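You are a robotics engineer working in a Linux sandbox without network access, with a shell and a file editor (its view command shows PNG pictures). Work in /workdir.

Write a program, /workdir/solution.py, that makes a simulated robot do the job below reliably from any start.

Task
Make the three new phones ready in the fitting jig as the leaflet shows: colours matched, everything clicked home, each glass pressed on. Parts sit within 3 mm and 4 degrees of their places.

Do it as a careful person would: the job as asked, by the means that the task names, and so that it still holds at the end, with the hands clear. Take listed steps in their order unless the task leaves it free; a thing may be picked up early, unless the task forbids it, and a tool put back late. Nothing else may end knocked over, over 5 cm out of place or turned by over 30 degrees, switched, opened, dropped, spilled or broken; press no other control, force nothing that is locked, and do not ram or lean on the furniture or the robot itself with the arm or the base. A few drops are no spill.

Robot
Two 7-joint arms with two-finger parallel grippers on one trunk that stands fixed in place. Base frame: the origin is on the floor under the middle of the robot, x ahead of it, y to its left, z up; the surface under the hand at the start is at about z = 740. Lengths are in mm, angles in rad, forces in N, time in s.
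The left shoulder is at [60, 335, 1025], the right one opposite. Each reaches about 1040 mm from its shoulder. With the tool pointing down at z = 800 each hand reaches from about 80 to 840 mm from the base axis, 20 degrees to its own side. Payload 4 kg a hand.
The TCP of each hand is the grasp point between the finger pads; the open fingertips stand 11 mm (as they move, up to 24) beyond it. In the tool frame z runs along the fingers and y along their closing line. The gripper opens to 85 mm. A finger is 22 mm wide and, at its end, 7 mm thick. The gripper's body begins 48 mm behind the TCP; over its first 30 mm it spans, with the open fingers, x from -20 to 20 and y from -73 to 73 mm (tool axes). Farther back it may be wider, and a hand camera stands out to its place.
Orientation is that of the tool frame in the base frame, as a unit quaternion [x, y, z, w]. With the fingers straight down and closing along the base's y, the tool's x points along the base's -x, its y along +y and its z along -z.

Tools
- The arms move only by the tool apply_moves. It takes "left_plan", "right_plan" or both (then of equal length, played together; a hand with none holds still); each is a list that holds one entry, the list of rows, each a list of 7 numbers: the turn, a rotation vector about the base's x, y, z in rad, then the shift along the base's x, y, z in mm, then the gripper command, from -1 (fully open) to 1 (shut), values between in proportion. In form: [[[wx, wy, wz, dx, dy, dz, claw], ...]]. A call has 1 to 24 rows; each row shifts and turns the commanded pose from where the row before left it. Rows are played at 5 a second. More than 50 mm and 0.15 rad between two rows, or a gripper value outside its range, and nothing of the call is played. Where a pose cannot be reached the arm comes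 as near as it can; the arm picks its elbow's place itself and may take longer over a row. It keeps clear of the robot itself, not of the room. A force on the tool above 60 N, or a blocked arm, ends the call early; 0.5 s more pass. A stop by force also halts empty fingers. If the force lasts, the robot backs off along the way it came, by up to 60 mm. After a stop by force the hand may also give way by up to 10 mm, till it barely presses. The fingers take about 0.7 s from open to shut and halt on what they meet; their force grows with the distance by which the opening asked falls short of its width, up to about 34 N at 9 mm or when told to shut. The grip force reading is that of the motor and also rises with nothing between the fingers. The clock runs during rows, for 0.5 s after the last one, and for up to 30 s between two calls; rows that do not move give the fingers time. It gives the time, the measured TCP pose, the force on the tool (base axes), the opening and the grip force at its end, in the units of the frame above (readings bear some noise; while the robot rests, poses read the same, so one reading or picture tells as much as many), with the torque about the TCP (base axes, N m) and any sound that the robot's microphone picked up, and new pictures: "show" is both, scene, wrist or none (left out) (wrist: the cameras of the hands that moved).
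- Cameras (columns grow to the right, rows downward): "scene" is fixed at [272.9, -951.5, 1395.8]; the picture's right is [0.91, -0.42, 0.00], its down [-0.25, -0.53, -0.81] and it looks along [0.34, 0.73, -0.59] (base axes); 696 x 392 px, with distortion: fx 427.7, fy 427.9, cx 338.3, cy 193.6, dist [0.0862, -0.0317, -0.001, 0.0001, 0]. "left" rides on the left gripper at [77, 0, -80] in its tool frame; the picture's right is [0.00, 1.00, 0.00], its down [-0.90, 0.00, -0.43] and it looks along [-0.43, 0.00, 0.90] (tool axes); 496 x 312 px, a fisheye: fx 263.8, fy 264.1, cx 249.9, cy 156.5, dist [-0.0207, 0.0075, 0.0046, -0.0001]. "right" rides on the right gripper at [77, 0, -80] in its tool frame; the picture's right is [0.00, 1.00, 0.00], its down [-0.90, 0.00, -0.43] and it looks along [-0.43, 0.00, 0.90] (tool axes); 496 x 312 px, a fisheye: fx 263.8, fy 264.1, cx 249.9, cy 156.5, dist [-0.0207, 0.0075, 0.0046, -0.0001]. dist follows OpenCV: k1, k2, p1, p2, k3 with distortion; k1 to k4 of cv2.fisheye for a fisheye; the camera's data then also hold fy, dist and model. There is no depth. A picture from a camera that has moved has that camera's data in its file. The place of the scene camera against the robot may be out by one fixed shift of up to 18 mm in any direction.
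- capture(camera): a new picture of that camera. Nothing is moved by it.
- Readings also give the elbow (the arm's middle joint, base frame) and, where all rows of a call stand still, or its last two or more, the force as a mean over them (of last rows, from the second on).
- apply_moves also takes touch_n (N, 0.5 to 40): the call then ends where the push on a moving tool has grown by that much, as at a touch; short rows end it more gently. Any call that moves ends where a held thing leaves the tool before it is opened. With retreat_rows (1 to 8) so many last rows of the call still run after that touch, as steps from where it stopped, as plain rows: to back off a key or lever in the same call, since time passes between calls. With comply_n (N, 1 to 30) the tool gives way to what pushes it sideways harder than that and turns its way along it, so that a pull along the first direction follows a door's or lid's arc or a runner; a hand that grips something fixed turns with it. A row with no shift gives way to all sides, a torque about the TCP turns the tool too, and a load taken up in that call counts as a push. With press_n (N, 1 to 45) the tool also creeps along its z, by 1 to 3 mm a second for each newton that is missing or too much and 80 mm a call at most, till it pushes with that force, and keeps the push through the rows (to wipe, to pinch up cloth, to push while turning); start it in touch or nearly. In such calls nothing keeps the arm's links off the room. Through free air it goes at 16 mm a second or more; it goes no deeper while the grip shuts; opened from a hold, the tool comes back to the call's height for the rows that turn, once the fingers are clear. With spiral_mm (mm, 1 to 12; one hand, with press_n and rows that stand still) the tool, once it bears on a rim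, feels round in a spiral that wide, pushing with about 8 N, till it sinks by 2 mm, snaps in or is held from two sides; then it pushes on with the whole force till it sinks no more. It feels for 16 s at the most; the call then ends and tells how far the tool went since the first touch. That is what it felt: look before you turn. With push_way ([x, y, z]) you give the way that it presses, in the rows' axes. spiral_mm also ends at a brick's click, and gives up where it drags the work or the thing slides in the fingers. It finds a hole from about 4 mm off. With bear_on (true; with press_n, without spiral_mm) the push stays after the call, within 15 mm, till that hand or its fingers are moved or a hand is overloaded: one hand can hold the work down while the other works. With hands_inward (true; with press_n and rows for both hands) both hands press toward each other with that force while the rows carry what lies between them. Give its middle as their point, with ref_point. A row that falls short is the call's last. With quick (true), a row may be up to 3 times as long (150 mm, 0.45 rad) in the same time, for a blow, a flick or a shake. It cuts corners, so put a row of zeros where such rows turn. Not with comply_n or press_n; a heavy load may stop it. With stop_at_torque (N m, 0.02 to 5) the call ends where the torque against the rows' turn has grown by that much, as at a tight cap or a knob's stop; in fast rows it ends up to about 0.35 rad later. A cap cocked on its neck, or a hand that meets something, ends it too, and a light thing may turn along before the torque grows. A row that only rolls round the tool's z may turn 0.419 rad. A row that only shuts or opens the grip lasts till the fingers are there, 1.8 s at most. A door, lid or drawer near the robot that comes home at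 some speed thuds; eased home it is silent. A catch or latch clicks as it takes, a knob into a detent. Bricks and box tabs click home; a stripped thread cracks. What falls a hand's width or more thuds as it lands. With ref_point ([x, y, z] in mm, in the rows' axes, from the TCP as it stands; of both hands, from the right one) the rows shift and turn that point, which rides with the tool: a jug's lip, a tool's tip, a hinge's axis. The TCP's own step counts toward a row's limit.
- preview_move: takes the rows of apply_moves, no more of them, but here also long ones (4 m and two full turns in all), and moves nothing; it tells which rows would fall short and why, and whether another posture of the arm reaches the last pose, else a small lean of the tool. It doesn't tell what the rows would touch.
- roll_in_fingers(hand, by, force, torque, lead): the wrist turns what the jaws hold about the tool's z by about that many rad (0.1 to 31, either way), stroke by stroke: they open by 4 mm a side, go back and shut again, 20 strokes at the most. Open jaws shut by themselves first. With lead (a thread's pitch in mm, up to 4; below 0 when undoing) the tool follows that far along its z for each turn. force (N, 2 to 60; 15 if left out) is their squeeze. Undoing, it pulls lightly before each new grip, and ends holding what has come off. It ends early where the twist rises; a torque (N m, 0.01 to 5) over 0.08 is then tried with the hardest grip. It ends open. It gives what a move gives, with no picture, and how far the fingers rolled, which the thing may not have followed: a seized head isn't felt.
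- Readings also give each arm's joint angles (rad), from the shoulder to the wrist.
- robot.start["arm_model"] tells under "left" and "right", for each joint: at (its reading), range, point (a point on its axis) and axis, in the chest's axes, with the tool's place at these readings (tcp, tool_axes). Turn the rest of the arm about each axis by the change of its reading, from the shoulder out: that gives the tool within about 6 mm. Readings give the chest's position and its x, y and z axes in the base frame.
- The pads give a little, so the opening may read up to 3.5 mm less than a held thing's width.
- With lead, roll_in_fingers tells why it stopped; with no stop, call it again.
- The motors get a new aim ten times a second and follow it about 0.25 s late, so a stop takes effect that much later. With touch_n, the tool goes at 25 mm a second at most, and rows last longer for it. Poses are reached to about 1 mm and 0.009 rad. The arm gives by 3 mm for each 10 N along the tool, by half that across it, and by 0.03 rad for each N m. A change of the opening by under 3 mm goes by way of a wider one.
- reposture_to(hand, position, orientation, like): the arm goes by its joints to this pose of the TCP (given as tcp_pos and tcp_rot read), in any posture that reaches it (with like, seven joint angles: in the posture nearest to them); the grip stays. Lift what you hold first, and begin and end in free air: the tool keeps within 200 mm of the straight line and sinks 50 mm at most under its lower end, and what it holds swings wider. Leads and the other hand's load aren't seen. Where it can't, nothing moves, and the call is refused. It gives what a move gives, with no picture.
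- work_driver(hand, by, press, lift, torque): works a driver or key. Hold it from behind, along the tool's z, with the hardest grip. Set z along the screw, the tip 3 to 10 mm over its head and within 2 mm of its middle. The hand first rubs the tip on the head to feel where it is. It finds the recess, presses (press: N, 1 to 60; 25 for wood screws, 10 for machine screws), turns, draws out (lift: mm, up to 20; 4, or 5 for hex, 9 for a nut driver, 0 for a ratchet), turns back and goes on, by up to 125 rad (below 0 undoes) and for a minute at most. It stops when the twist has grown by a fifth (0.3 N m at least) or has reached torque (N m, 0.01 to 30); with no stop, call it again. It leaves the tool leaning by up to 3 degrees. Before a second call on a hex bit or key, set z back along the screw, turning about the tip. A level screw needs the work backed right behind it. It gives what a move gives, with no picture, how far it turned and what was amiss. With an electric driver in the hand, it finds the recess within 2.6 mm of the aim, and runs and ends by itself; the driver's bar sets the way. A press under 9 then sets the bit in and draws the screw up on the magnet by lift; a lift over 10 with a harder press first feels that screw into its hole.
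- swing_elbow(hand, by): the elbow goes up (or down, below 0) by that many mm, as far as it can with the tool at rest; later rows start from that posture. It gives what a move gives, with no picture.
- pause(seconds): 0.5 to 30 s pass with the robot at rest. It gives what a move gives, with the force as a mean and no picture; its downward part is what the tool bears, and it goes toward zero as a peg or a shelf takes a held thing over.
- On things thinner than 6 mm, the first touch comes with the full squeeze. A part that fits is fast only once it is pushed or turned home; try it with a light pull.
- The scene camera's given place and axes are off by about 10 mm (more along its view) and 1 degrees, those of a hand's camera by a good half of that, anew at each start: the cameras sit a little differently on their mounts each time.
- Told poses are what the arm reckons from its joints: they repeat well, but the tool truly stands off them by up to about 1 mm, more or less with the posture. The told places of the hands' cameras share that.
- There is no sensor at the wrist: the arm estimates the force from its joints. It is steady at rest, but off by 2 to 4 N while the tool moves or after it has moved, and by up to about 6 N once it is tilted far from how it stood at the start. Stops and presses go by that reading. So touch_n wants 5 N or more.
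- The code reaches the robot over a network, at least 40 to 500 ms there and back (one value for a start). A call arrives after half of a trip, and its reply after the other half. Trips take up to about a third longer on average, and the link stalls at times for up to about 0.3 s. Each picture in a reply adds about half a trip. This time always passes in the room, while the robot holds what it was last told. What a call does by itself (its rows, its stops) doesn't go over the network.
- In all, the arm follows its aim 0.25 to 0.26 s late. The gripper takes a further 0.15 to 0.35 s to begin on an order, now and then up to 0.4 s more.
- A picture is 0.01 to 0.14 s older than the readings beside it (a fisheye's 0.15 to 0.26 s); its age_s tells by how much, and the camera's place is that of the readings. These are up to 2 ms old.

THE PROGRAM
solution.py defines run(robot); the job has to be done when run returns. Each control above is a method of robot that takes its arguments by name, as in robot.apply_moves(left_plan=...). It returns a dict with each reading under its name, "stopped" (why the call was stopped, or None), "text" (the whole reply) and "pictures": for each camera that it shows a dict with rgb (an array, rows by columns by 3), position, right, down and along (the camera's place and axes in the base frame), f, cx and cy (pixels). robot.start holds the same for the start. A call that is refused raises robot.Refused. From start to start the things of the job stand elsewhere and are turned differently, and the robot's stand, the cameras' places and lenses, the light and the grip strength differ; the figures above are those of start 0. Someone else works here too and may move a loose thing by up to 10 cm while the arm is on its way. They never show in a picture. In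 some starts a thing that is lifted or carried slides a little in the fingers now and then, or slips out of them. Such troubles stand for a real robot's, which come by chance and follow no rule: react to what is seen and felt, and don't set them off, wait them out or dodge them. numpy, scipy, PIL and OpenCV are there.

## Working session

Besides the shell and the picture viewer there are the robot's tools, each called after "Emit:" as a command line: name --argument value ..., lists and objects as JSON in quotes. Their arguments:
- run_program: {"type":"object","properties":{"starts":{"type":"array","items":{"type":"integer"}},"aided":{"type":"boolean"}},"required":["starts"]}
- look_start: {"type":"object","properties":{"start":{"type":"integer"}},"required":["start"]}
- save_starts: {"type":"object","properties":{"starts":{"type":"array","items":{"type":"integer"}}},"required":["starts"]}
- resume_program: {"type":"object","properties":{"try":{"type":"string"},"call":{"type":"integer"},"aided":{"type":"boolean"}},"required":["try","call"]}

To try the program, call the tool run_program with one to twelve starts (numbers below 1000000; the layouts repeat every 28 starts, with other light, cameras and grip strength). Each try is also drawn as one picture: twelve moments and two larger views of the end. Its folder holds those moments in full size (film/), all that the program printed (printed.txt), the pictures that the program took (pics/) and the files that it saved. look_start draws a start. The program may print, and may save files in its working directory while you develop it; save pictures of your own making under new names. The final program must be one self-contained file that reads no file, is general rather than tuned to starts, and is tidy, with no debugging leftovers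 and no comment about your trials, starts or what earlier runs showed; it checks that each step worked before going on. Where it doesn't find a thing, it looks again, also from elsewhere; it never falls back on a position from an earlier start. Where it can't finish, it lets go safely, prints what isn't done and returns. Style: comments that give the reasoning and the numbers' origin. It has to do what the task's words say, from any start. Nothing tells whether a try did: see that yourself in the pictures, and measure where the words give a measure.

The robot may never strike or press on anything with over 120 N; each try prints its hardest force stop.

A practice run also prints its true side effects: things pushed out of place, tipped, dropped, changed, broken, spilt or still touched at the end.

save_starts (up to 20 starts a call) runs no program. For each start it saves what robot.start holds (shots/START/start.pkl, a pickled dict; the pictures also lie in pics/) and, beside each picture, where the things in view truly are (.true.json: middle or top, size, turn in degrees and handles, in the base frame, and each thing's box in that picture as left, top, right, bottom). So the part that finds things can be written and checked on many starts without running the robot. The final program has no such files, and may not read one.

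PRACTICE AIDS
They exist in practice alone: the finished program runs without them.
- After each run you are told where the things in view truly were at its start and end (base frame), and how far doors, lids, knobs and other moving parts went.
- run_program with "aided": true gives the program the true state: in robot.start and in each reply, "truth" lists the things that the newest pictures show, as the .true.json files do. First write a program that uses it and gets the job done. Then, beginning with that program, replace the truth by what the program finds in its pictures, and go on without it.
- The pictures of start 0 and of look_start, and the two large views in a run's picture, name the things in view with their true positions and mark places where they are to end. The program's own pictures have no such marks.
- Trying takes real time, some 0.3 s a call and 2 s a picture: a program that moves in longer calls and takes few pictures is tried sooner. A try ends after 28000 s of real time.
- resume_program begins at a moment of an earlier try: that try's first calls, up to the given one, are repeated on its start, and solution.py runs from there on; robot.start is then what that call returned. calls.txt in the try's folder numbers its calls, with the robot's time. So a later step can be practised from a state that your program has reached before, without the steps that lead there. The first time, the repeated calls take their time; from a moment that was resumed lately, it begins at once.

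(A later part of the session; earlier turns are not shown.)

```bash
cd /workdir; cat src/i_straps.py src/j_job.py
```

```text
# ---------------------------------------------------------------- the straps
# The straps lie anywhere, also in the cases and on the jig, and their buttons may be tipped
# over. So each button is first stood in the strap holder behind its bay, strap away from the
# jig. That clears the way, and leaves a short move to the eyelet for the leaflet's last step.

BUTTON_WIDTH = 2 * BUTTON_RADIUS
BUTTON_SLACKS = (14.0, 7.0)            # how much wider the fingers come down: as a rule, and at least
BITE = 3.5                             # the grip's middle: this far from an end, and inside the tips
CORD_ROOT = np.array([(x, y, -3.0) for x in (8, 12) for y in (-3.5, 3.5)])
# A hole takes a pin from about 1 mm off. The pads centre a button across them, not along them.
HOPS = [(0, 0), (-1.8, 0), (1.8, 0), (0, 1.8), (0, -1.8), (-3.4, 0), (3.4, 0),
        *product((-1.8, 1.8), repeat=2), (-5, 0), (5, 0), *product((-3.4, 3.4), (-1.8, 1.8))]
STRAP_ASIDE = 0.9                      # within this of straight ahead, a strap misses the jig and the next hole


def button_grips(button):
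    """All ways to grip a button by its top or, at a cost, its foot: the tool's poses in its frame, and the costs."""
    level = np.cross(button.R[:, 2], Z) @ button.R     # the closing line that is level is among them
    spins = np.arctan2(-level[0], level[1]) + np.arange(24) * np.pi / 12
    foot, spin, pitch, along = np.array(list(product((0, 1), spins, np.arange(-14, 15) * 0.13, (-6.5, -4, 0, 4, 6.5)))).T
    axes = turn(spin[:, None] * Z) @ turn((pitch + np.pi * foot)[:, None] * Y) @ DOWN
    tip, middles = tip_reach(BUTTON_WIDTH), ((BUTTON_HALF - BITE) * (1 - 2 * foot))[:, None] * Z
    grips = Pose(middles - axes[..., 0] * along[:, None] - axes[..., 2] * (tip - BITE), axes)
    x, y, z = ((CORD_ROOT - grips.p[:, None]) @ axes).transpose(2, 0, 1)
    on_cord = np.minimum(np.minimum(FINGER_HALF + 3 - abs(x), tip + 3 - z), abs(y) - 5).max(1).clip(0)
    return grips, 0.5 * on_cord ** 2 + 0.5 * (along / 6.5) ** 2 + 2 * foot


def stances(headings, tilts):
    """A button's axes for all these ways of its strap and of leaning; with heading and lean."""
    leans = [tilt * heading(k * np.pi / 4) for tilt in tilts for k in range(8 if tilt else 1)]
    way, lean = map(np.array, zip(*product(headings, leans)))
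    return turn(lean) @ turn(way[:, None] * Z), way, np.linalg.norm(lean, axis=1)


def pinned(mouth, axes, tilt):
    """Poses of a button with its pin in a hole; leaning, its rim keeps it a little higher."""
    return Pose(mouth + (BUTTON_RADIUS * np.sin(tilt) - 4)[:, None] * Z + (BUTTON_HALF + 4) * axes[..., 2], axes)


def in_holder(room, hand, colour):
    """Poses for a button in the holder, and their costs. A pin 0.3 askew still goes in."""
    axes, way, tilt = stances(wrap(np.arange(24) * np.pi / 12), (0, 0.14, 0.3))
    # With its strap the wrong way it takes a second go to turn it.
    cost = np.where(abs(way) < STRAP_ASIDE - 0.2, (way / 0.6) ** 2, 6) + (tilt / 0.14) ** 2
    return pinned(room.hole(hand, colour), axes, tilt), cost


def in_eyelet(room, hand, colour):
    """The same for its case's eyelet; the strap must not come to lie on the phone."""
    axes, way, tilt = stances(np.arange(-5, 6) * np.pi / 12, (0, 0.06, 0.14, 0.3))
    return pinned(room.eyelet(hand, colour) + Z, axes, tilt), (way / 0.6) ** 2 + (tilt / 0.08) ** 2


def on_table(spot):
    """The same for the table. It cannot stand on its pin, so it is leant to fall over with its
    top toward the robot, from where it is easiest to stand up."""
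    axes, way, tilt = stances(wrap(np.arange(24) * np.pi / 12), (0.5, 0.9, 1.25, np.pi / 2))
    height = BUTTON_HALF * np.cos(tilt) + np.maximum(PIN * np.cos(tilt), BUTTON_RADIUS * np.sin(tilt))
    return Pose(spot + height[:, None] * Z, axes), 2 * axes[:, 0, 2] / np.sin(tilt) + 2 + 2 * np.maximum(-axes[:, 2, 0], 0)


def burden(hand, tools, buttons, most):
    """The cost of the tool's lean and the arm's strain; endless if the fingers would reach under the button."""
    lean = np.arccos(np.clip(-tools.R[..., 2, 2], -1, 1))
    tips = tools.p[..., 2] + tools.R[..., 2, 2] * tip_reach(BUTTON_WIDTH) - abs(tools.R[..., 2, :2]) @ [FINGER_HALF, BUTTON_WIDTH]
    return np.where((lean < most) & (tips > buttons.p[..., 2] - BUTTON_HALF - 2), (lean / 0.4) ** 2, np.inf) + hand.strain(tools)


def hindrance(hand, tool, opening, boxes):
    """The cost of what stands round the hand."""
    cost = crowding(tool.place(hand_sweep(opening, BUTTON_WIDTH)), boxes)
    return cost if cost < np.inf and hand.leaflet_gap(tool, opening) > 5 else np.inf


def cheapest_goal(hand, grips, costs, goals, opening, boxes, bound=np.inf):
    """The best pair of a grip and a goal, if it costs less than `bound`: cost, the grip's index, goal."""
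    poses, goal_cost = goals
    ends = poses[None] @ grips[:, None]
    total = costs[:, None] + goal_cost + burden(hand, ends, poses, 1.1)
    best = (bound, None, None)
    for k, g in zip(*np.unravel_index(np.argsort(total, axis=None)[:2000], total.shape)):
        if total[k, g] >= best[0]:
            break
        cost = total[k, g] + hindrance(hand, ends[k, g], opening, boxes)
        if cost < best[0]:
            best = (cost, k, poses[g])
    return best


def plan_button(room, colour, goals_for):
    """The best Hold for taking a button to one of goals_for(hand), and that goal; or None."""
    strap = room.straps[colour]
    boxes = room.obstacles(but=strap)
    grips, grip_cost = button_grips(strap.pose)
    tools = strap.pose @ grips
    best, plan = np.inf, None
    for (tight, slack), hand in product(enumerate(BUTTON_SLACKS), room.hands):
        opening = BUTTON_WIDTH + slack
        costs = grip_cost + burden(hand, tools, strap.pose, 0.65) + 1.5 * tight + 0.5 * (hand is not room.hand)
        for k in np.flatnonzero(costs < best):
            costs[k] += hindrance(hand, tools[k], opening, boxes)
        kept = np.argsort(costs)[:min(300, (costs < best).sum())]
        best, k, goal = cheapest_goal(hand, grips[kept], costs[kept], goals_for(hand), opening, boxes, best)
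        if goal is not None:
            plan = Hold(hand, tools[kept[k]], grips[kept[k]], strap, BUTTON_WIDTH, opening), goal
    return plan


def button_hints(room, colour):
    """Places to look for a button, from the likeliest to a new survey of the table."""
    strap = room.straps[colour]
    if strap.pose is not None:
        yield strap.pose.p
        hand = room.hand
        hand.travel(hand.view_pose(strap.pose.p, 270, 0.35), CARRY)
        yield from (thickest for thickest, _ in room.strap_patches(hand.look(), colour, strap.pose.p, (170, 170))[:2])
        room.look_round()
    patches = [thickest for thickest, _ in room.strap_patches(room.survey, colour, *FIELD)]
    # In or on the case of its own colour, a strap hardly shows in the survey.
    cases = [thing.pose.p for thing in room.loose if thing.part.feature == colour]
    yield from patches[:1] + cases + patches[1:4]
    room.look_round()
    yield from (thickest for thickest, _ in room.strap_patches(room.survey, colour, *FIELD)[:3])


def views_round(hand, point):
    """Three close pictures, far enough apart to tell height and lean."""
    hand.set_opening(OPEN)
    views = []
    for back, aside in ((0.35, 0.45), (0.35, -0.45), (0.05, 0.0)):
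        hand.travel(hand.view_pose(np.array([*point[:2], TABLE + 12]), 145, back, aside), 800 if views else CARRY)
        views.append(hand.look())
    return views


def locate_button(room, colour):
    """Find a strap's button and its cord in close pictures."""
    strap = room.straps[colour]
    for near in button_hints(room, colour):
        for _ in range(2):
            views = views_round(room.hand_near(near), near)
            avoid = [room.eyelet(room.hand, colour) - 5 * Z]
            for case in [thing for thing in room.loose if thing.part.feature == colour]:
                if flat_distance(case.pose.p, near) < 130:
                    find_again(room, case, views[2])
                avoid += [way.place(Case.EYELET - 2 * Z) for way in (case.pose, case.pose.reversed())]
            pose, score = find_button(views, colour, near, 75, avoid)
            if score < 0.33:
                break
            if flat_distance(pose.p, near) < 40:
                strap.pose = pose
                patches = room.strap_patches(Survey(views), colour, pose.p, (100, 100))
                strap.cord = np.concatenate([pose.p[None], *(points for _, points in patches[:2])])
                return
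            near = pose.p              # at the pictures' edge: look at it squarely
    for _, strap.cord in room.strap_patches(room.survey, colour, *FIELD)[:1]:
        pull_by_cord(room, strap)
    raise Setback(f"the {strap.name} was not found")


def lift_strap(hold):
    hold.hand.load = hold
    hold.thing.missed, hold.thing.moves = 0, hold.thing.moves + 1
    hold.hand.lift(14)


def take_button(room, hold):
    """Grip a button and lift it just clear."""
    hand, strap = room.use(hold.hand), hold.thing
    strap.missed += 1
    hand.set_opening(hold.opening)
    hand.travel(hold.tool.raised(18), CARRY)
    # A last look from just above shows whether it has been moved.
    scorer = ButtonView(hand.look(), strap.colour)
    score = polish_button([scorer], strap.pose.p, strap.pose.R[:, 2])[0]
    if scorer.blob(strap.pose.p[None])[0][0] and score < 0.2:
        raise Setback(f"the {strap.name} has moved")
    hand.move(hold.tool.raised(14))
    if hand.descend(hold.tool, touch=6, step=2.0) > 2.5:
        raise Setback(f"the fingers met something over the {strap.name}")
    hand.set_opening(0.0)
    if not hold.firm:
        raise Setback(f"the fingers missed the {strap.name}")
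    lift_strap(hold)


def carry_button(hold, goal):
    """High enough for the 75 mm strap to hang free; then down beyond the goal and back to it,
    so that the strap is drawn out behind the button and not under its pin."""
    hand, tool = hold.hand, goal @ hold.grip
    beyond = tool.shifted(45 * heading(goal.yaw) + 30 * Z)
    hand.travel(hand.leaning_out(beyond), TABLE + 150)
    hand.move(tool.raised(20), 12.0)


def find_hole(room, hold, goal, hops):
    """Lower the pin into its hole.

    Where it lands on the rim, 6 too high, it hops on to the next spot; rubbing round for the
    hole would drag the light holder along. As the button may have slid down in the fingers,
    a spot that is well lower than the others counts too.
    """
    hand, tool = hold.hand, goal @ hold.grip
    heights = {}

    def touch_down(hop):
        spot = tool.shifted(turn(Z * hand.yaw) @ [*hop, 0])
        if heights:
            hand.lift(8)
        hand.home_in(spot.raised(hand.aim.p[2] - spot.p[2] if heights else 14))
        heights[hop] = hand.descend(spot.raised(-2), touch=5, step=1.0) - 2
        if not hold.firm:
            raise Setback(f"the {hold.thing.name} has slipped out")

    for hop in hops:
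        touch_down(hop)
        lowest = min(heights, key=heights.get)
        if room.clicked:
            return
        if heights[lowest] < max(3, np.median(list(heights.values())) - 4):
            if lowest != hop:
                touch_down(lowest)
            return
    raise Setback(f"the pin of the {hold.thing.name} found no hole")


def spare_spot(room, strap):
    """A bare place for a strap on the table before its bay."""
    return room.free_spot(room.hole(room.hand, strap.colour) * [0, 1, 1] + 440 * X, 50, 50, but=strap)


def lay_button_aside(room, hold, goal=None):
    """Lay the held button on the table; without a goal, in the best way that its grip allows."""
    hand, strap = hold.hand, hold.thing
    if goal is None:
        spot = spare_spot(room, strap)
        goal = cheapest_goal(hand, hold.grip[None], np.zeros(1), on_table(spot), hold.opening, room.obstacles(but=strap))[2]
        goal = goal or Pose(spot + 13 * Z, hand.aim.R @ hold.grip.R.T)
    carry_button(hold, goal)
    hand.descend((goal @ hold.grip).raised(-1), touch=5)
    let_go(hold)
    strap.cord = strap.pose.p + np.arange(0, 80, 10)[:, None] * heading(goal.yaw)


def plan_cord(room, strap):
    """The best Hold across a strap's cord, with none of it under the fingers; or None."""
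    boxes, opening = np.array(room.obstacles(but=strap)), 26.0
    best, hold = np.inf, None
    for point, yaw, pitch in product(strap.cord[::2], np.arange(12) * np.pi / 6, (0, -0.25, 0.25)):
        spot = Pose.level(*point[:2], boxes[gaps(point[None] * [1, 1, 0], boxes) < 0, 5].max() + 2, yaw)
        axes = tool_axes(0, -pitch * Y)                # pitched, the fingers' lower corner does the gripping
        grip = Pose(np.array([24 * pitch, 0, FINGER_HALF * abs(pitch)]) - tip_reach(0) * axes[:, 2], axes)
        x, y, _ = abs(spot.local(strap.cord)).T
        cost = (((x < 16) & (abs(y - 17) < 8)).sum() - min(((x < 8) & (y < 4)).sum(), 8)
                + 20 * abs(pitch) + 0.2 * (spot.p[2] - TABLE))
        for hand in room.hands if cost < best else ():
            total = cost + hand.strain(spot @ grip) + hindrance(hand, spot.raised(1) @ grip, opening, boxes)
            if total < best:
                best, hold = total, Hold(hand, spot @ grip, grip, strap, 4.0, opening)
    return hold


def pull_by_cord(room, strap):
    """Lift a strap by its cord and lay it on the open table, as its button is hemmed in or hidden."""
    middle = strap.cord.mean(0)
    hand = room.hand_near(middle)
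    hand.set_opening(OPEN)
    hand.travel(hand.view_pose(middle, 170, 0.05), CARRY)
    patches = room.strap_patches(hand.look(), strap.colour, middle, (90, 90))
    strap.cord = patches[0][1] if patches else strap.cord
    hold = plan_cord(room, strap) if patches else None
    if hold is None:
        raise Setback(f"the {strap.colour} strap cannot be gripped where it lies")
    hand = room.use(hold.hand)
    hand.set_opening(hold.opening)
    hand.travel(hold.tool.raised(20), CARRY)
    hand.descend(hold.tool.raised(-12), touch=5)
    hand.move(hand.pose.raised(1))
    hold.width = hand.set_opening(0.0)                 # one strand, two, or the button itself
    if hold.width < 1:
        raise Setback(f"the fingers missed the {strap.colour} strap")
    lift_strap(hold)
    lay_button_aside(room, hold, Pose(spare_spot(room, strap) + 8 * Z, hand.aim.R @ hold.grip.R.T))


def is_parked(room, colour):
    """Whether a button stands in its hole with its strap clear of the jig's bays and eyelets."""
    strap = room.straps[colour]
    return (flat_distance(strap.pose.place(-11 * Z), room.hole(room.hand, colour)) < 8 and strap.pose.tilt < 0.4
            and abs(strap.pose.yaw) < STRAP_ASIDE + 0.5
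            and (room.hand.jig.local(strap.cord)[:, 0] < 82).sum() < 4)


def hole_is_free(room, colour):
    hole = room.hole(room.hand, colour)
    return all(flat_distance(strap.cord, hole).min() > 18 for strap in room.straps.values() if strap.colour != colour)


def park_strap(room, colour):
    """Stand a button in the holder, by way of the table if one grip won't do.

    While another strap covers its hole it waits on the table, and False says to come back.
    One that will not stand is left there, out of the way.
    """
    strap = room.straps[colour]
    while True:
        locate_button(room, colour)
        if is_parked(room, colour):
            return True
        free, hopeful = hole_is_free(room, colour), strap.moves < 5
        plan = plan_button(room, colour, lambda hand: in_holder(room, hand, colour)) if free and hopeful else None
        if plan and strap.missed <= 2:
            take_button(room, plan[0])
            carry_button(*plan)
            find_hole(room, *plan, HOPS)
            let_go(plan[0])
            continue
        spot = spare_spot(room, strap)
        plan = plan_button(room, colour, lambda hand: on_table(spot))
        if plan is None or strap.missed > 2:
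            pull_by_cord(room, strap)
        else:
            take_button(room, plan[0])
            lay_button_aside(room, *plan)
        if not (free and hopeful):
            return not hopeful


def is_pinned(room, colour):
    """Whether a button stands in its case's eyelet."""
    pose, eyelet = room.straps[colour].pose, room.eyelet(room.hand, colour)
    return flat_distance(pose.place(-11 * Z), eyelet) < 3.5 and pose.p[2] < eyelet[2] + BUTTON_HALF + 5


def pin_strap(room, colour):
    """One try at pinning a strap's button into its case's eyelet."""
    strap = room.straps[colour]
    locate_button(room, colour)
    plan = plan_button(room, colour, lambda hand: in_eyelet(room, hand, colour))
    if plan is None or strap.missed > 2:
        park_strap(room, colour)
        raise Setback(f"the {strap.name} had to be set upright first")
    hold, goal = plan
    take_button(room, hold)
    if flat_distance(strap.pose.p, goal.p) > 90 or strap.pose.tilt > 0.4:
        carry_button(hold, goal)
    else:
        hold.hand.travel((goal @ hold.grip).raised(20), (goal @ hold.grip).p[2] + 20)
    find_hole(room, hold, goal, HOPS[:7])              # farther out it would land beside the eyelet
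    if not room.clicked:
        hold.hand.press(13.0)                          # it snaps at about 5 N
    let_go(hold)
    locate_button(room, colour)
    if is_pinned(room, colour) and not room.clicked:   # it went in askew, and now stands straight
        push_on(room, lambda hand: room.eyelet(hand, colour) + [4, 0, 2 * BUTTON_HALF + 1], 0.0, 15.0)
    if not room.clicked:
        raise Setback(f"the {strap.name} did not click home")


# ---------------------------------------------------------------- the job

def recover(room):
    """After a setback: rise, lay down what is still held, and note where it is."""
    hand = room.hand
    hold = hand.load
    if hold is None:
        if hand.opening < 60:
            hand.set_opening(min(max(hand.width, hand.opening) + 8, OPEN))
        hand.lift(30)
    elif not hold.firm:
        let_go(hold)
        pose = hold.thing.pose
        hold.thing.pose = Pose.level(*pose.p[:2], TABLE, pose.yaw)
    else:
        hand.lift(20)
        (put_aside if isinstance(hold.thing, Loose) else lay_button_aside)(room, hold)


def persist(room, tries, step, *arguments):
    """Try a step till it works. Gives its result, or None when it is given up."""
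    setbacks = (Setback, room.hand.robot.Refused)
    for _ in range(tries):
        try:
            return step(room, *arguments) is not False
        except setbacks as why:
            print(f"Setback: {why}.")
        for _ in range(3):
            try:
                recover(room)
                break
            except setbacks as why:
                print(f"Setback while letting go: {why}.")
    return None


def clear_straps(room):
    """Stand all buttons in the holder: first those whose hole is free, and of those the nearest."""
    waiting = list(COLOURS)
    for _ in range(8):
        if waiting:
            colour = min(waiting, key=lambda colour: (
                not hole_is_free(room, colour), flat_distance(room.straps[colour].cord, room.hole(room.hand, colour)).min()))
            if persist(room, 6, park_strap, colour) is not False:
                waiting.remove(colour)


def mend_bumper(room, colour):
    """Press a bumper home again that was heard to come off."""
    for along in (0, -35, 35):
        if room.ear.joints < room.joints:
            push_part(room, Bumper(), colour, along)
    if room.ear.joints < room.joints:
        raise Setback("the bumper has come off")


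def assemble(room, undone):
    """The leaflet's steps in their order, each for all three bays."""
    layers = [[Case(colour) for colour in COLOURS], [Phone()] * 3, [Bumper()] * 3, [Glass()] * 3]
    for part in layers[0] + [layer[0] for layer in layers[1:]]:
        room.search(part)
    room.note_straps()
    clear_straps(room)
    for level, layer in enumerate(layers):
        for colour, part in zip(COLOURS, layer):
            room.joints = room.ear.joints
            if len(room.seated[colour]) == level and persist(room, 8, fit_part, part, colour):
                undone.remove((colour, part.name))
                if isinstance(part, Glass) and not persist(room, 1, mend_bumper, colour):
                    undone.append((colour, "bumper"))
    for colour in COLOURS:
        room.joints = room.ear.joints
        if room.seated[colour] and persist(room, 6, pin_strap, colour):
            undone.remove((colour, "strap"))


def run(robot):
    room = Room(robot)
    undone = [(colour, name) for colour in COLOURS for name in (f"{colour} case", "phone", "bumper", "glass", "strap")]
    if persist(room, 3, Room.learn):
        assemble(room, undone)
    persist(room, 3, Room.withdraw)
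    for colour, name in undone:
        print(f"Not done: the {name} in the {colour} bay.")
    if not undone:
        print("All three phones are ready.")
```

```bash
cd /workdir; cat src/e_parts.py; cat x/dev.py x/trace.py x/ov.sh x/pics.py x/load.py
```

```text
# ---------------------------------------------------------------- the flat parts

# How far a guessed pose may be off along and about its axes, in mm and mrad.
LEVEL = (6, 6, 0.05, 0.5, 0.5, 100)    # lying flat at a known height
LOOSE = (6, 6, 8, 80, 80, 100)
SLID = (4, 0.3, 3, 3, 60, 10)          # between the fingers, it can only slide along the pads
STEP = 2.0                             # mm between the points of a chart that is searched


def rounded_distance(points, length, width, radius):
    """The distance of points from a rounded rectangle's outline, below 0 inside it."""
    q = abs(points[..., :2]) - [length / 2 - radius, width / 2 - radius]
    return np.linalg.norm(np.maximum(q, 0), axis=-1) + np.minimum(q.max(-1), 0) - radius


def likeliest(fits):
    """Of several fits, each a pose and its share of the edges, the best."""
    return max(fits, key=lambda fit: fit[1])


def over_jig(hand, point):
    return (abs(hand.jig.local(point)[:2]) < np.divide(JIG_SIZE, 2)).all()


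def mean_at(view, feature, pose, points):
    """The feature's mean over those of a thing's points that the picture shows, or nan."""
    value, seen = view.chart(feature, pose.place(points))
    return value[seen].mean() if seen.any() else np.nan


def box(pose, x, y, half_x, half_y, top):
    """An obstacle, given in a thing's frame: middle, yaw, half sizes and the top's height."""
    slope = half_x * abs(pose.R[2, 0]) + half_y * abs(pose.R[2, 1])
    middle = pose.place([x, y, top])
    return [middle[0], middle[1], pose.yaw, half_x, half_y, middle[2] + slope]


class Part:
    """A flat part. Its frame lies in the middle of its underside, x along its length.

    size: length, width, height, corner radius. rest: how high its stand holds it over the
    table. seat: how high it lies over the jig's top once it is home. least: the lowest score
    of its pattern that is worth a closer look.
    """
    two_ways = False                   # whether it fits turned end for end
    spots = (0.0,)                     # where along it the fingers may grip
    tips = 1.5                         # how high the fingertips stay over its underside
    slacks = (14.0, 7.0)               # how much wider than it they come down: as a rule, and at least
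    squeeze = 0.0                      # the opening asked for; 0 is the hardest grip
    steepest = 0.28                    # the tool's pitch at which the pads still get a good hold
    rolls = (0.0,)                     # leaning across a low part, the upper finger would miss it
    hover = 16.0                       # how high over its goal it is looked at in the fingers
    snaps, push = True, 16.0           # whether it clicks home, and the force to press it with
    astride = 0.0                      # the opening of the empty fingers as they push on it

    @property
    def width(self):
        return self.size[1]

    def grip(self, spot, flip, pitch):
        """The tool's pose in the part's frame; the lower corner of the fingers sets its height."""
        axes = tool_axes(flip, -pitch * Y)
        tips = np.array([spot, 0, self.tips + FINGER_HALF * abs(np.sin(pitch))])
        return Pose(tips - tip_reach(self.width) * axes[:, 2], axes)

    def boxes(self, pose):
        return [box(pose, 0, 0, self.size[0] / 2, self.size[1] / 2, self.size[2])]

    def pattern(self, distance):
        """Where the feature is high and where low, by the distance from the outline."""
        return (distance > -14) & (distance < -1.5), (distance > 1.5) & (distance < 6)

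    def spot(self, source, centre, reach, height):
        """Rough poses at that height, each after its score, from a match every 7.5 degrees."""
        grid = level_grid([*centre[:2], height + self.size[2]], *np.add(reach, 76), STEP)
        value, seen = source.chart(self.feature, grid)
        seen = seen.astype(np.float32)
        best, best_yaw = np.zeros(seen.shape), np.zeros(seen.shape)
        patch = level_grid([0, 0, 0], 76, 76, STEP)
        for yaw in np.arange(24) * np.pi / 24 - np.pi / 2:
            distance = rounded_distance(patch @ turn(Z * yaw), *self.size[:2], self.size[3])
            score = 0
            for zone, sign in zip(self.pattern(distance), (1, -1)):
                kernel = (zone / zone.sum()).astype(np.float32)
                cover, total = (cv2.filter2D(image, -1, kernel, borderType=cv2.BORDER_CONSTANT)
                                for image in (seen, value * seen))
                score = score + np.where(cover > 0.7, sign * total / np.maximum(cover, 0.7), -9)
            best_yaw[score > best] = yaw
            best = np.maximum(best, score)
        found = []
        while best.max() > self.least and len(found) < 12:
            at = np.unravel_index(best.argmax(), best.shape)
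            found.append((best[at], Pose.level(*grid[at][:2], height, best_yaw[at])))
            best[flat_distance(grid, grid[at]) < 45] = 0
        return found

    def lying(self, rough, view):
        """Level poses that look like a rough one in the picture, at the heights where it may lie flat."""
        eye = view.camera.p
        heights = [JIG_TOP + self.seat] if over_jig(view.hand, rough.p) else {TABLE, TABLE + self.rest}
        return [Pose.level(*(eye + (rough.p - eye) * (height - eye[2]) / (rough.p[2] - eye[2])), rough.yaw)
                for height in heights]

    def fit(self, rough, view):
        """The exact pose near a rough one, and the share of the edges that bear it out.

        One picture tells height and tilt poorly, so they are freed only on clear evidence.
        """
        fits = []
        for x, y in ((0, 0), (5, 0), (-5, 0), (0, 11), (0, -11), (11, 0), (-11, 0)):    # past look-alike edges
            fits += [fit_edges(self, start.varied([x, y, 0, 0, 0, 0]), view, LEVEL) for start in self.lying(rough, view)]
            level, share = likeliest(fits)
            if share > 0.88:
                break
        if share > 0.8:
            return level, share
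        free, better = likeliest(fit_edges(self, start, view, LOOSE) for start in (rough, level))
        return (free, better) if better > share + 0.15 and self.can_lie(free) else (level, share)

    def can_lie(self, pose):
        """Whether it is over the table, with its lowest corner no higher than a finished phone."""
        corners = pose.place(rounded_outline(*self.size[:2], 1.0, 200.0)[0])
        return pose.p[2] > TABLE - 6 and corners[:, 2].min() < TABLE + 28

    def settle(self, rough, view):
        """As fit, with x toward the part's far end. A thing without its marks counts for half."""
        pose, share = self.fit(rough, view)
        if self.two_ways:
            return pose, share
        ahead, behind = np.nan_to_num([self.mark(view, way) for way in (pose, pose.reversed())])
        return pose if ahead > behind else pose.reversed(), share * (1 if abs(ahead - behind) > 0.25 else 0.49)

    def in_hand(self, expected, view):
        """Where the part truly is between the fingers; None if it isn't seen there."""
        fits = [fit_edges(self, expected, view, spread, radii) for spread, radii in
                (((4, 0.3, 0.05, 0.5, 0.5, 5), (6, 4, 3, 2)), (SLID, (6, 4, 3, 2)), (SLID, (20, 12, 7, 4, 3, 2)))]
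        pose, share = likeliest((pose, share - 0.08 * k) for k, (pose, share) in enumerate(fits))
        return pose if share > 0.35 else None


class Case(Part):
    """A tray with a gap in each long wall, a camera hole and an eyelet at its far end."""
    size, rest, seat, least = (127.0, 62.0, 7.0, 9.5), 0.0, 0.0, 0.55
    spots, squeeze = (-27.0, 27.0), 56.0          # beside the gaps, and gently
    snaps, push = False, 8.0                      # it only lies between the bay's brackets
    EYELET = np.array([72.5, 12.0, 6.0])

    def __init__(self, colour):
        self.name, self.feature = f"{colour} case", colour

    def boxes(self, pose):
        return [box(pose, 0, 0, 63.5, 31, 1.5), box(pose, *self.EYELET[:2], 6, 6, 6),
                *(box(pose, 62 * end, 0, 2, 31, 7) for end in (1, -1)),
                *(box(pose, 39 * end, 29.5 * side, 24.5, 2, 7) for end, side in product((1, -1), repeat=2))]

    def edges(self, eye):
        points, normals = rounded_outline(126.3, 61.5, 9.5, 2.5)    # its rim is rounded off
        whole = (abs(points[:, 0]) > 17) & ((abs(points[:, 0]) < 60) | (abs(points[:, 1]) < 4)
                                            | (points[:, 0] * points[:, 1] < 0))
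        return [wall_edge(self.feature, points[whole], normals[whole], self.size[2], eye)]

    def mark(self, view, pose):
        ring = [self.EYELET - Z + 4.5 * heading(a) for a in np.arange(8) * np.pi / 4]
        hole = [(x, -14, 1) for x in range(32, 46, 2)]
        return np.nanmean([mean_at(view, self.feature, pose, ring),
                           1 - mean_at(view, self.feature, pose, hole), 0.0]) * 1.5


class Phone(Part):
    """Its black face ends 0.8 inside the frame; the home bar is at its near end."""
    name, feature = "phone", "dark"
    size, rest, seat, least = (122.0, 57.0, 8.3, 7.5), 11.0, 1.5, 0.5
    push = 22.0                        # it snaps at about 10 N; the reading may be 5 too high

    def edges(self, eye):
        points, normals = rounded_outline(120.5, 55.3, 7, 2.5)
        return [Edge("dark", points + self.size[2] * Z, normals, least=0.2)]

    def mark(self, view, pose):
        bar = np.array([(-55, y, self.size[2]) for y in range(-5, 6)])
        light = {d: mean_at(view, "light", pose, bar + d * X) for d in (-3.5, -1, 0, 1, 4)}
        return max(light[-1], light[0], light[1]) - max(light[-3.5], light[4])


class Bumper(Part):
    """A white frame, 3.4 wide."""
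    name, feature, two_ways = "bumper", "light", True
    size, rest, seat, least = (127.0, 62.0, 5.0, 9.0), 11.0, 7.0, 0.25
    tips, squeeze = 0.5, 56.0
    astride = 52.0                     # a fingertip on each long rail

    def pattern(self, distance):
        return abs(distance + 2) < 2, (abs(distance + 2) > 4.5) & (abs(distance + 2) < 8)

    def edges(self, eye):
        points, normals = rounded_outline(126.7, 61.8, 9, 3.0)
        return [wall_edge("light", points, normals, self.size[2], eye, least=0.12),
                wall_edge("light", points - 3.4 * normals, -normals, self.size[2], eye, least=0.12)]


class Glass(Part):
    """Clear but for a pale border; its orange tab is a plate with an upright fin to grip."""
    name, feature, two_ways = "glass", "orange", True
    size, rest, seat = (117.0, 52.0, 19.0, 5.0), 8.0, 9.8
    width, tips, steepest, slacks = 2.0, 4.0, 0.42, (28.0,)
    rolls = (0.0, -0.08, 0.08, -0.16, 0.16, -0.24, 0.24)    # the pads set the fin straight
    hover = 65.0                       # any lower, its border and the bumper's rim run together
    snaps, push, astride = False, 25.0, 24.0      # a fingertip each side of the tab's plate

    class Tab:
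        @staticmethod
        def edges(eye):
            plate = box_edge("orange", (-15, -8, 0.7), (15, 8, 1.7), eye, 1.5)
            fin = box_edge("orange", (-15, -1, 1.7), (15, 1, 19), eye, 1.5)
            # Where the one stands before the other, orange meets orange and shows no edge.
            behind = eye + (fin.points - eye) * ((eye[2] - 1.7) / (eye[2] - fin.points[:, 2]))[:, None]
            share = eye[1] / (eye[1] - plate.points[:, 1] + 1e-6)
            before = eye + (plate.points - eye) * share[:, None]
            return [plate.only((share > 1) | (abs(before[:, 0]) > 16) | (abs(before[:, 2] - 10) > 10)),
                    fin.only((abs(behind[:, 0]) > 16) | (abs(behind[:, 1]) > 9))]

    def boxes(self, pose):
        return [box(pose, 0, 0, 58.5, 26, 1.7), box(pose, 0, 0, 15, 2, 19)]

    def edges(self, eye):
        points, normals = rounded_outline(115.5, 50, 4.5, 3.5)
        return [*self.Tab.edges(eye), Edge("light", points + 0.7 * Z, normals, line=True, least=0.04)]

    def spot(self, source, centre, reach, height):
        grid = level_grid([*centre[:2], height + 4], *reach, 1.0)
        orange, seen = source.chart("orange", grid)
        _, _, stats, middles = cv2.connectedComponentsWithStats(((orange > 0.5) & seen).astype(np.uint8))
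        # The plate alone covers 480 square mm, and with the fin seen aslant up to twice that.
        return [(-abs(np.log(area / 650)), Pose.level(*(grid[0, 0] + [row, column, -4])))
                for area, (column, row) in zip(stats[1:, cv2.CC_STAT_AREA], middles[1:]) if 200 < area < 2000]

    def fit(self, rough, view):
        # The tab first: the border is faint, and the print on the stand looks much like it.
        starts = [rough.varied([0, 0, 0, 0, 0, 1000 * k * np.pi / 6]) for k in range(6)]
        pose, share = likeliest(fit_edges(self.Tab, start, view, (6, 6, 4, 30, 30, 300), (8, 5, 3, 2)) for start in starts)
        if not over_jig(view.hand, pose.p):            # a bumper's rim looks like the border too
            pose = fit_edges(self, pose, view, (2, 2, 3, 50, 50, 40), (6, 4, 3, 2))[0]
        # The stand's print fakes up to 5 degrees of pitch; the fingers set a small tilt right.
        if pose.tilt < 0.11:
            level = min(self.lying(pose, view), key=lambda start: abs(start.p[2] - pose.p[2]))
            near = abs(level.p[2] - pose.p[2]) < 2
            pose = fit_edges(self.Tab, level, view, LEVEL, (3, 2))[0] if near else Pose.level(*pose.p, pose.yaw)
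        return pose, share * self.can_lie(pose)
import pickle, time as _t
np.set_printoptions(precision=1,suppress=True,linewidth=170)
import builtins as _b
_LOG=open('log.txt','w',buffering=1)
def print(*a,**k): _b.print(*a,file=_LOG,**k)
TAG=['']; NSHOT=[0]; TRUTH={}
_look=Hand.look
def _dev_look(self):
    r=self.ear.note(self.robot.capture(camera=self.side)); p=r['pictures'][self.side]
    v=View(p,self); v.truth=r.get('truth'); v.n=NSHOT[0]
    import sys as _s
    f=_s._getframe(1); names=[]
    while f and len(names)<4: names.append(f.f_code.co_name); f=f.f_back
    pickle.dump(dict(pic=p,side=self.side,truth=v.truth,tag=TAG[0],by=names,reading={k:x for k,x in self.reading.items() if k not in('pictures','text','arm_model')},
        mount=self.mount,white=self.white,jig=None if self.jig is None else (self.jig.p,self.jig.R)),open(f'p{NSHOT[0]:03d}.pkl','wb'))
    NSHOT[0]+=1
    return v
Hand.look=_dev_look
_play=Hand.play
_STD=('time','tcp_pos','tcp_rot','wrist_force','mean force','torque','gripper_width','grasp_force','joint angles','elbow','joints allow','chest ')
NCALL=[0]
def _dev_play(self,rows,**o):
    s=_play(self,rows,**o)
    ex=[x[:200] for x in self.reading['text'].split('\n') if x and not any(k in x.split(':')[0] for k in _STD)]
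    ex=[('TOUCH' if 'force on the tool changed' in e and 'touch_n' in o else e) for e in ex]
    if ex: print('      >>',self.side[0],'t',self.reading['time'],self.pose.p,ex)
    return s
Hand.play=_dev_play
def st(h,tag=''):
    e=h.aim.inverse()@h.pose
    print(tag,h.side[0],'t',h.reading['time'],h.pose.p,'err',h.pose.p-h.aim.p,Rotation.from_matrix(e.R).as_rotvec()*1000,'F',h.reading[h.side+'_wrist_force'],'w',h.width,'g',h.reading[h.side+'_grasp_force'],'q',np.round(h.reading[h.side+'_joint angles'],1),'yaw %.2f'%h.yaw)
import functools as _f, traceback as _tb
LAST={'truth':[]}
_l2=Hand.look
def _look2(self):
    v=_l2(self); LAST['truth']=v.truth or []; LAST['n']=v.n; return v
Hand.look=_look2
_N={'phone':'compact phone','bumper':'front bumper','glass':'screen glass'}
def _tr(name,p):
    n=_N.get(name,'strap button' if 'strap' in name else 'compact case')
    T=[t for t in LAST['truth'] if t['name']==n]
    if not T: return ''
    t=min(T,key=lambda t:np.linalg.norm(np.array(t['centre'])-p))
    return f"| true-est {np.array(t['centre'])-p} yaw {t['yaw']+90:.0f} tilt {t['tilt']}"
def _ps(p): return f"{p.p} y{np.degrees(p.yaw):.1f} t{np.degrees(p.tilt):.1f}"
def _thing(t):
    if isinstance(t,Loose): return f"{t.part.name} {_ps(t.pose)} "+_tr(t.part.name,t.pose.place([7.5*isinstance(t.part,Case),0,t.part.size[2]/2]))
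    return f"{t.colour} {_ps(t.pose)} "+_tr('strap',t.pose.place([0,0,-3]))
def _lean(p): return int(np.degrees(angle_between(p.R[:,2],-Z)))
def _wrap(name,after=None,before=None):
    f=globals()[name]
    @_f.wraps(f)
    def g(*a,**k):
        if before: print(before(*a,**k))
        r=f(*a,**k)
        if after:
            s=after(r,*a,**k)
            if s: print('  ',s)
        return r
    globals()[name]=g
_wrap('fit_part',before=lambda room,part,c:f"== {part.name} -> {c} t={room.hand.reading['time']} pic {NSHOT[0]}")
_wrap('park_strap',before=lambda room,c:f"== park {c} t={room.hand.reading['time']} pic {NSHOT[0]}")
_wrap('pin_strap',before=lambda room,c:f"== pin {c} t={room.hand.reading['time']} pic {NSHOT[0]}")
_wrap('find_again',lambda r,room,t,v:f"p{v.n} find {r} {_thing(t)}")
_wrap('take_part',lambda h,room,t,g:h and f"took {h.hand.side} w{h.hand.width} pitch {_lean(h.grip)} tool yaw {np.degrees(h.hand.yaw):.0f} {_thing(t)}")
_wrap('find_button',lambda r,V,c,near,*a:f"p{V[0].n} button score {r[1]:.2f} near {near[:2]} "+('' if r[0] is None else _ps(r[0])+_tr('strap',r[0].place([0,0,-3]))))
_wrap('plan_button',lambda r,room,c,g:'no plan' if r is None else f"plan {r[0].hand.side} pick {_lean(r[0].tool)} put {_lean(r[1]@r[0].grip)} goal {_ps(r[1])}")
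_wrap('plan_cord',lambda h,room,s:'no cord plan' if h is None else f"cord plan {h.hand.side} {_ps(h.tool)}")
_wrap('take_button',lambda r,room,h:f"took w{h.hand.width}")
_wrap('lower_part',lambda tool,h,goal:f"touch err {h.hand.pose.p-tool.p} rot {Rotation.from_matrix(h.hand.pose.R@tool.R.T).as_rotvec()*1000} F {h.hand.reading[h.hand.side+'_wrist_force']}")
_wrap('let_go',before=lambda h:f"   release {_ps(h.hand.pose@h.grip.inverse())} F {h.hand.reading[h.hand.side+'_wrist_force']} w{h.hand.width} joints {h.hand.ear.joints}")
_wrap('misfit',lambda r,t,g,v:f"p{v.n} misfit {r:.1f} goal {_ps(g)} {_thing(t)}")
_wrap('push_on',lambda r,room,p,o,f,**k:f"pushed {p(room.hand)} joints {room.ear.joints}")
_wrap('find_hole',lambda r,room,h,g,hops:f"hole at {h.hand.pose.p-(g@h.grip).p}")
_press=Hand.press
def _press2(self,f,rows=5,**o):
    p=self.pose.p; _press(self,f,rows,**o); print('      press',f,o,'moved',self.pose.p-p,'F',self.reading[self.side+'_wrist_force'])
Hand.press=_press2
_ih=Part.in_hand
def _in_hand(self,e,v):
    p=_ih(self,e,v)
    if p is None: print(f'   p{v.n} in hand None')
    else:
        d=e.inverse()@p; print(f'   p{v.n} in hand',d.p,Rotation.from_matrix(d.R).as_rotvec()*1000,_tr(self.name,p.place([7.5*isinstance(self,Case),0,self.size[2]/2])))
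    return p
Part.in_hand=_in_hand
_persist=persist
def persist(room,tries,step,*a):
    def guarded(*b):
        try: return step(*b)
        except (Setback,room.hand.robot.Refused): raise
        except Exception: print('CRASH',_tb.format_exc()); raise Setback('crash')
    return _persist(room,tries,guarded,*a)
_run=run
_T0=_t.time()
def run(robot):
    try: _run(robot)
    except BaseException: print(_tb.format_exc()); raise
    print('END t',robot.pause(seconds=0.5)['time'],'pics',NSHOT[0],'wall',int(_t.time()-_T0),'cpu',int(_t.process_time()))
#!/bin/bash
# overview of a batch: setbacks per step
for d in "$@"; do echo "# $d"; grep -E "^(==|Setback|CRASH|END|Not done|All)" $d/log.txt | python3 -c "
import sys,re
out=[];step=None
for l in sys.stdin:
    l=l.strip()
    if l.startswith('=='): step=re.sub(r' pic (\d+)',r' p\1',l[3:]); step=re.sub(r't=(\d+)\.\d',r't\1',step)
    elif l.startswith('Setback') or l.startswith('CRASH'): out.append('['+str(step)+'] '+l.replace('Setback: ','').replace('the ','').replace('fell short of its goal','short').replace('stopped in row','row')[:75])
    else: out.append(l)
print('\n'.join('  '+o for o in out))"; done
# x/pics.py DIR n n n ... : whole pictures, turned upright
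import sys; exec(open('/workdir/x/load.py').read())
H,V=load(sys.argv[1]); ims=[]
for n in map(int,sys.argv[2:]):
    im=bgr(V[n])[::-1,::-1].copy(); cv2.putText(im,f'p{n} t{V[n].time:.0f} {V[n].hand.side[0]} {V[n].tool.p.round()}',(3,14),0,0.45,(0,255,255),1); ims.append(im)
tile(ims,3)
import glob,pickle,os,sys,time
exec(''.join(open(f).read() for f in sorted(glob.glob('/workdir/src/[a-z]_*.py'))))
np.set_printoptions(precision=1,suppress=True,linewidth=170)
class _R: pass
def load(d,only=None):
    D=[pickle.load(open(f,'rb')) for f in sorted(glob.glob(d+'/p[0-9]*.pkl'))]
    H={};V=[]
    for n,x in enumerate(D):
        s=x['side']
        if s not in H:
            r=_R(); r.start=x['reading']; h=H[s]=Hand(r,s,Ear())
            last=[y for y in D if y['side']==s][-1]
            h.mount,h.white=last['mount'],last['white']; h.jig=last['jig'] and Pose(*last['jig'])
            if h.jig: h.leaflet=Pose.level(h.jig.p[0]+195,h.jig.p[1],TABLE)
        H[s].reading=x['reading']; v=View(x['pic'],H[s]); v.tag=x['tag']; v.truth=x['truth'] or []; v.by=x['by']; v.n=n; v.time=x['reading']['time']; V.append(v)
    return H,V
RUNS=sorted(glob.glob('/workdir/runs/01[23]_start*'))
def bgr(v,gain=1.0): return np.clip(v.picture['rgb'][:,:,::-1]*(gain*140/v.hand.white[::-1]),0,255).astype(np.uint8).copy()
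def tile(ims,cols,out='/workdir/v/m.png'):
    h=max(i.shape[0] for i in ims); w=max(i.shape[1] for i in ims); rows=(len(ims)+cols-1)//cols
    M=np.zeros((rows*h,cols*w,3),np.uint8)
    for k,i in enumerate(ims):
        if i.ndim==2: i=cv2.cvtColor(i.astype(np.uint8),cv2.COLOR_GRAY2BGR)
        M[k//cols*h:k//cols*h+i.shape[0],k%cols*w:k%cols*w+i.shape[1]]=i
    cv2.imwrite(out,M)
def crop(v,p,half=40,scale=3,pts=(),gain=1.0,text=None):
    c=v.project(np.array(p,float)); im=bgr(v,gain)
    M=np.array([[-scale,0,scale*(half+c[0])],[0,-scale,scale*(half+c[1])]],float)
    n=int(2*half*scale); o=cv2.warpAffine(im,M,(n,n),flags=cv2.INTER_CUBIC)
    for P,col in pts:
        uv=P if P.shape[-1]==2 else v.project(P)
        for u in uv@M[:,:2].T+M[:,2]: cv2.circle(o,(int(u[0]*8),int(u[1]*8)),6,col,-1,cv2.LINE_AA,3)
    if text: cv2.putText(o,text,(2,12),0,0.42,(0,255,255),1)
    return o
def mosaic(V,step=1.5,z=745):
    G=level_grid([590,-60,z],310,640,step); best=np.full(G.shape[:2],1e9); out=np.zeros(G.shape,np.uint8)
    for v in V:
        uv=v.project(G); d=np.linalg.norm(G-v.camera.p,axis=-1); d[sample(v.clear,uv)<0.99]=1e9
        m=d<best; out[m]=sample(bgr(v),uv)[m]; best=np.minimum(best,d)
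    return out[::-1,::-1].copy()
def room_of(H,V):
    room=Room.__new__(Room); room.hands=[H['left'],H['right']]; room.hand=H['left']; room.ear=Ear(); room.joints=0
    room.stands,room.loose,room.blanks=[],[],[]; room.straps={c:Strap(c) for c in COLOURS}; room.seated={c:[] for c in COLOURS}
    cal=[v for v in V if 'calibrate' in v.by]; sv=[v for v in V if v.tag=='survey' or 'sweep' in v.by][:10]
    room.survey=Survey(sv); room.bays=dict(zip(COLOURS,BAYS)); room.holder=find_holder(cal); l=find_leaflet(cal+sv,room.holder)
    for h in room.hands: h.leaflet=h.jig@l
    return room
```

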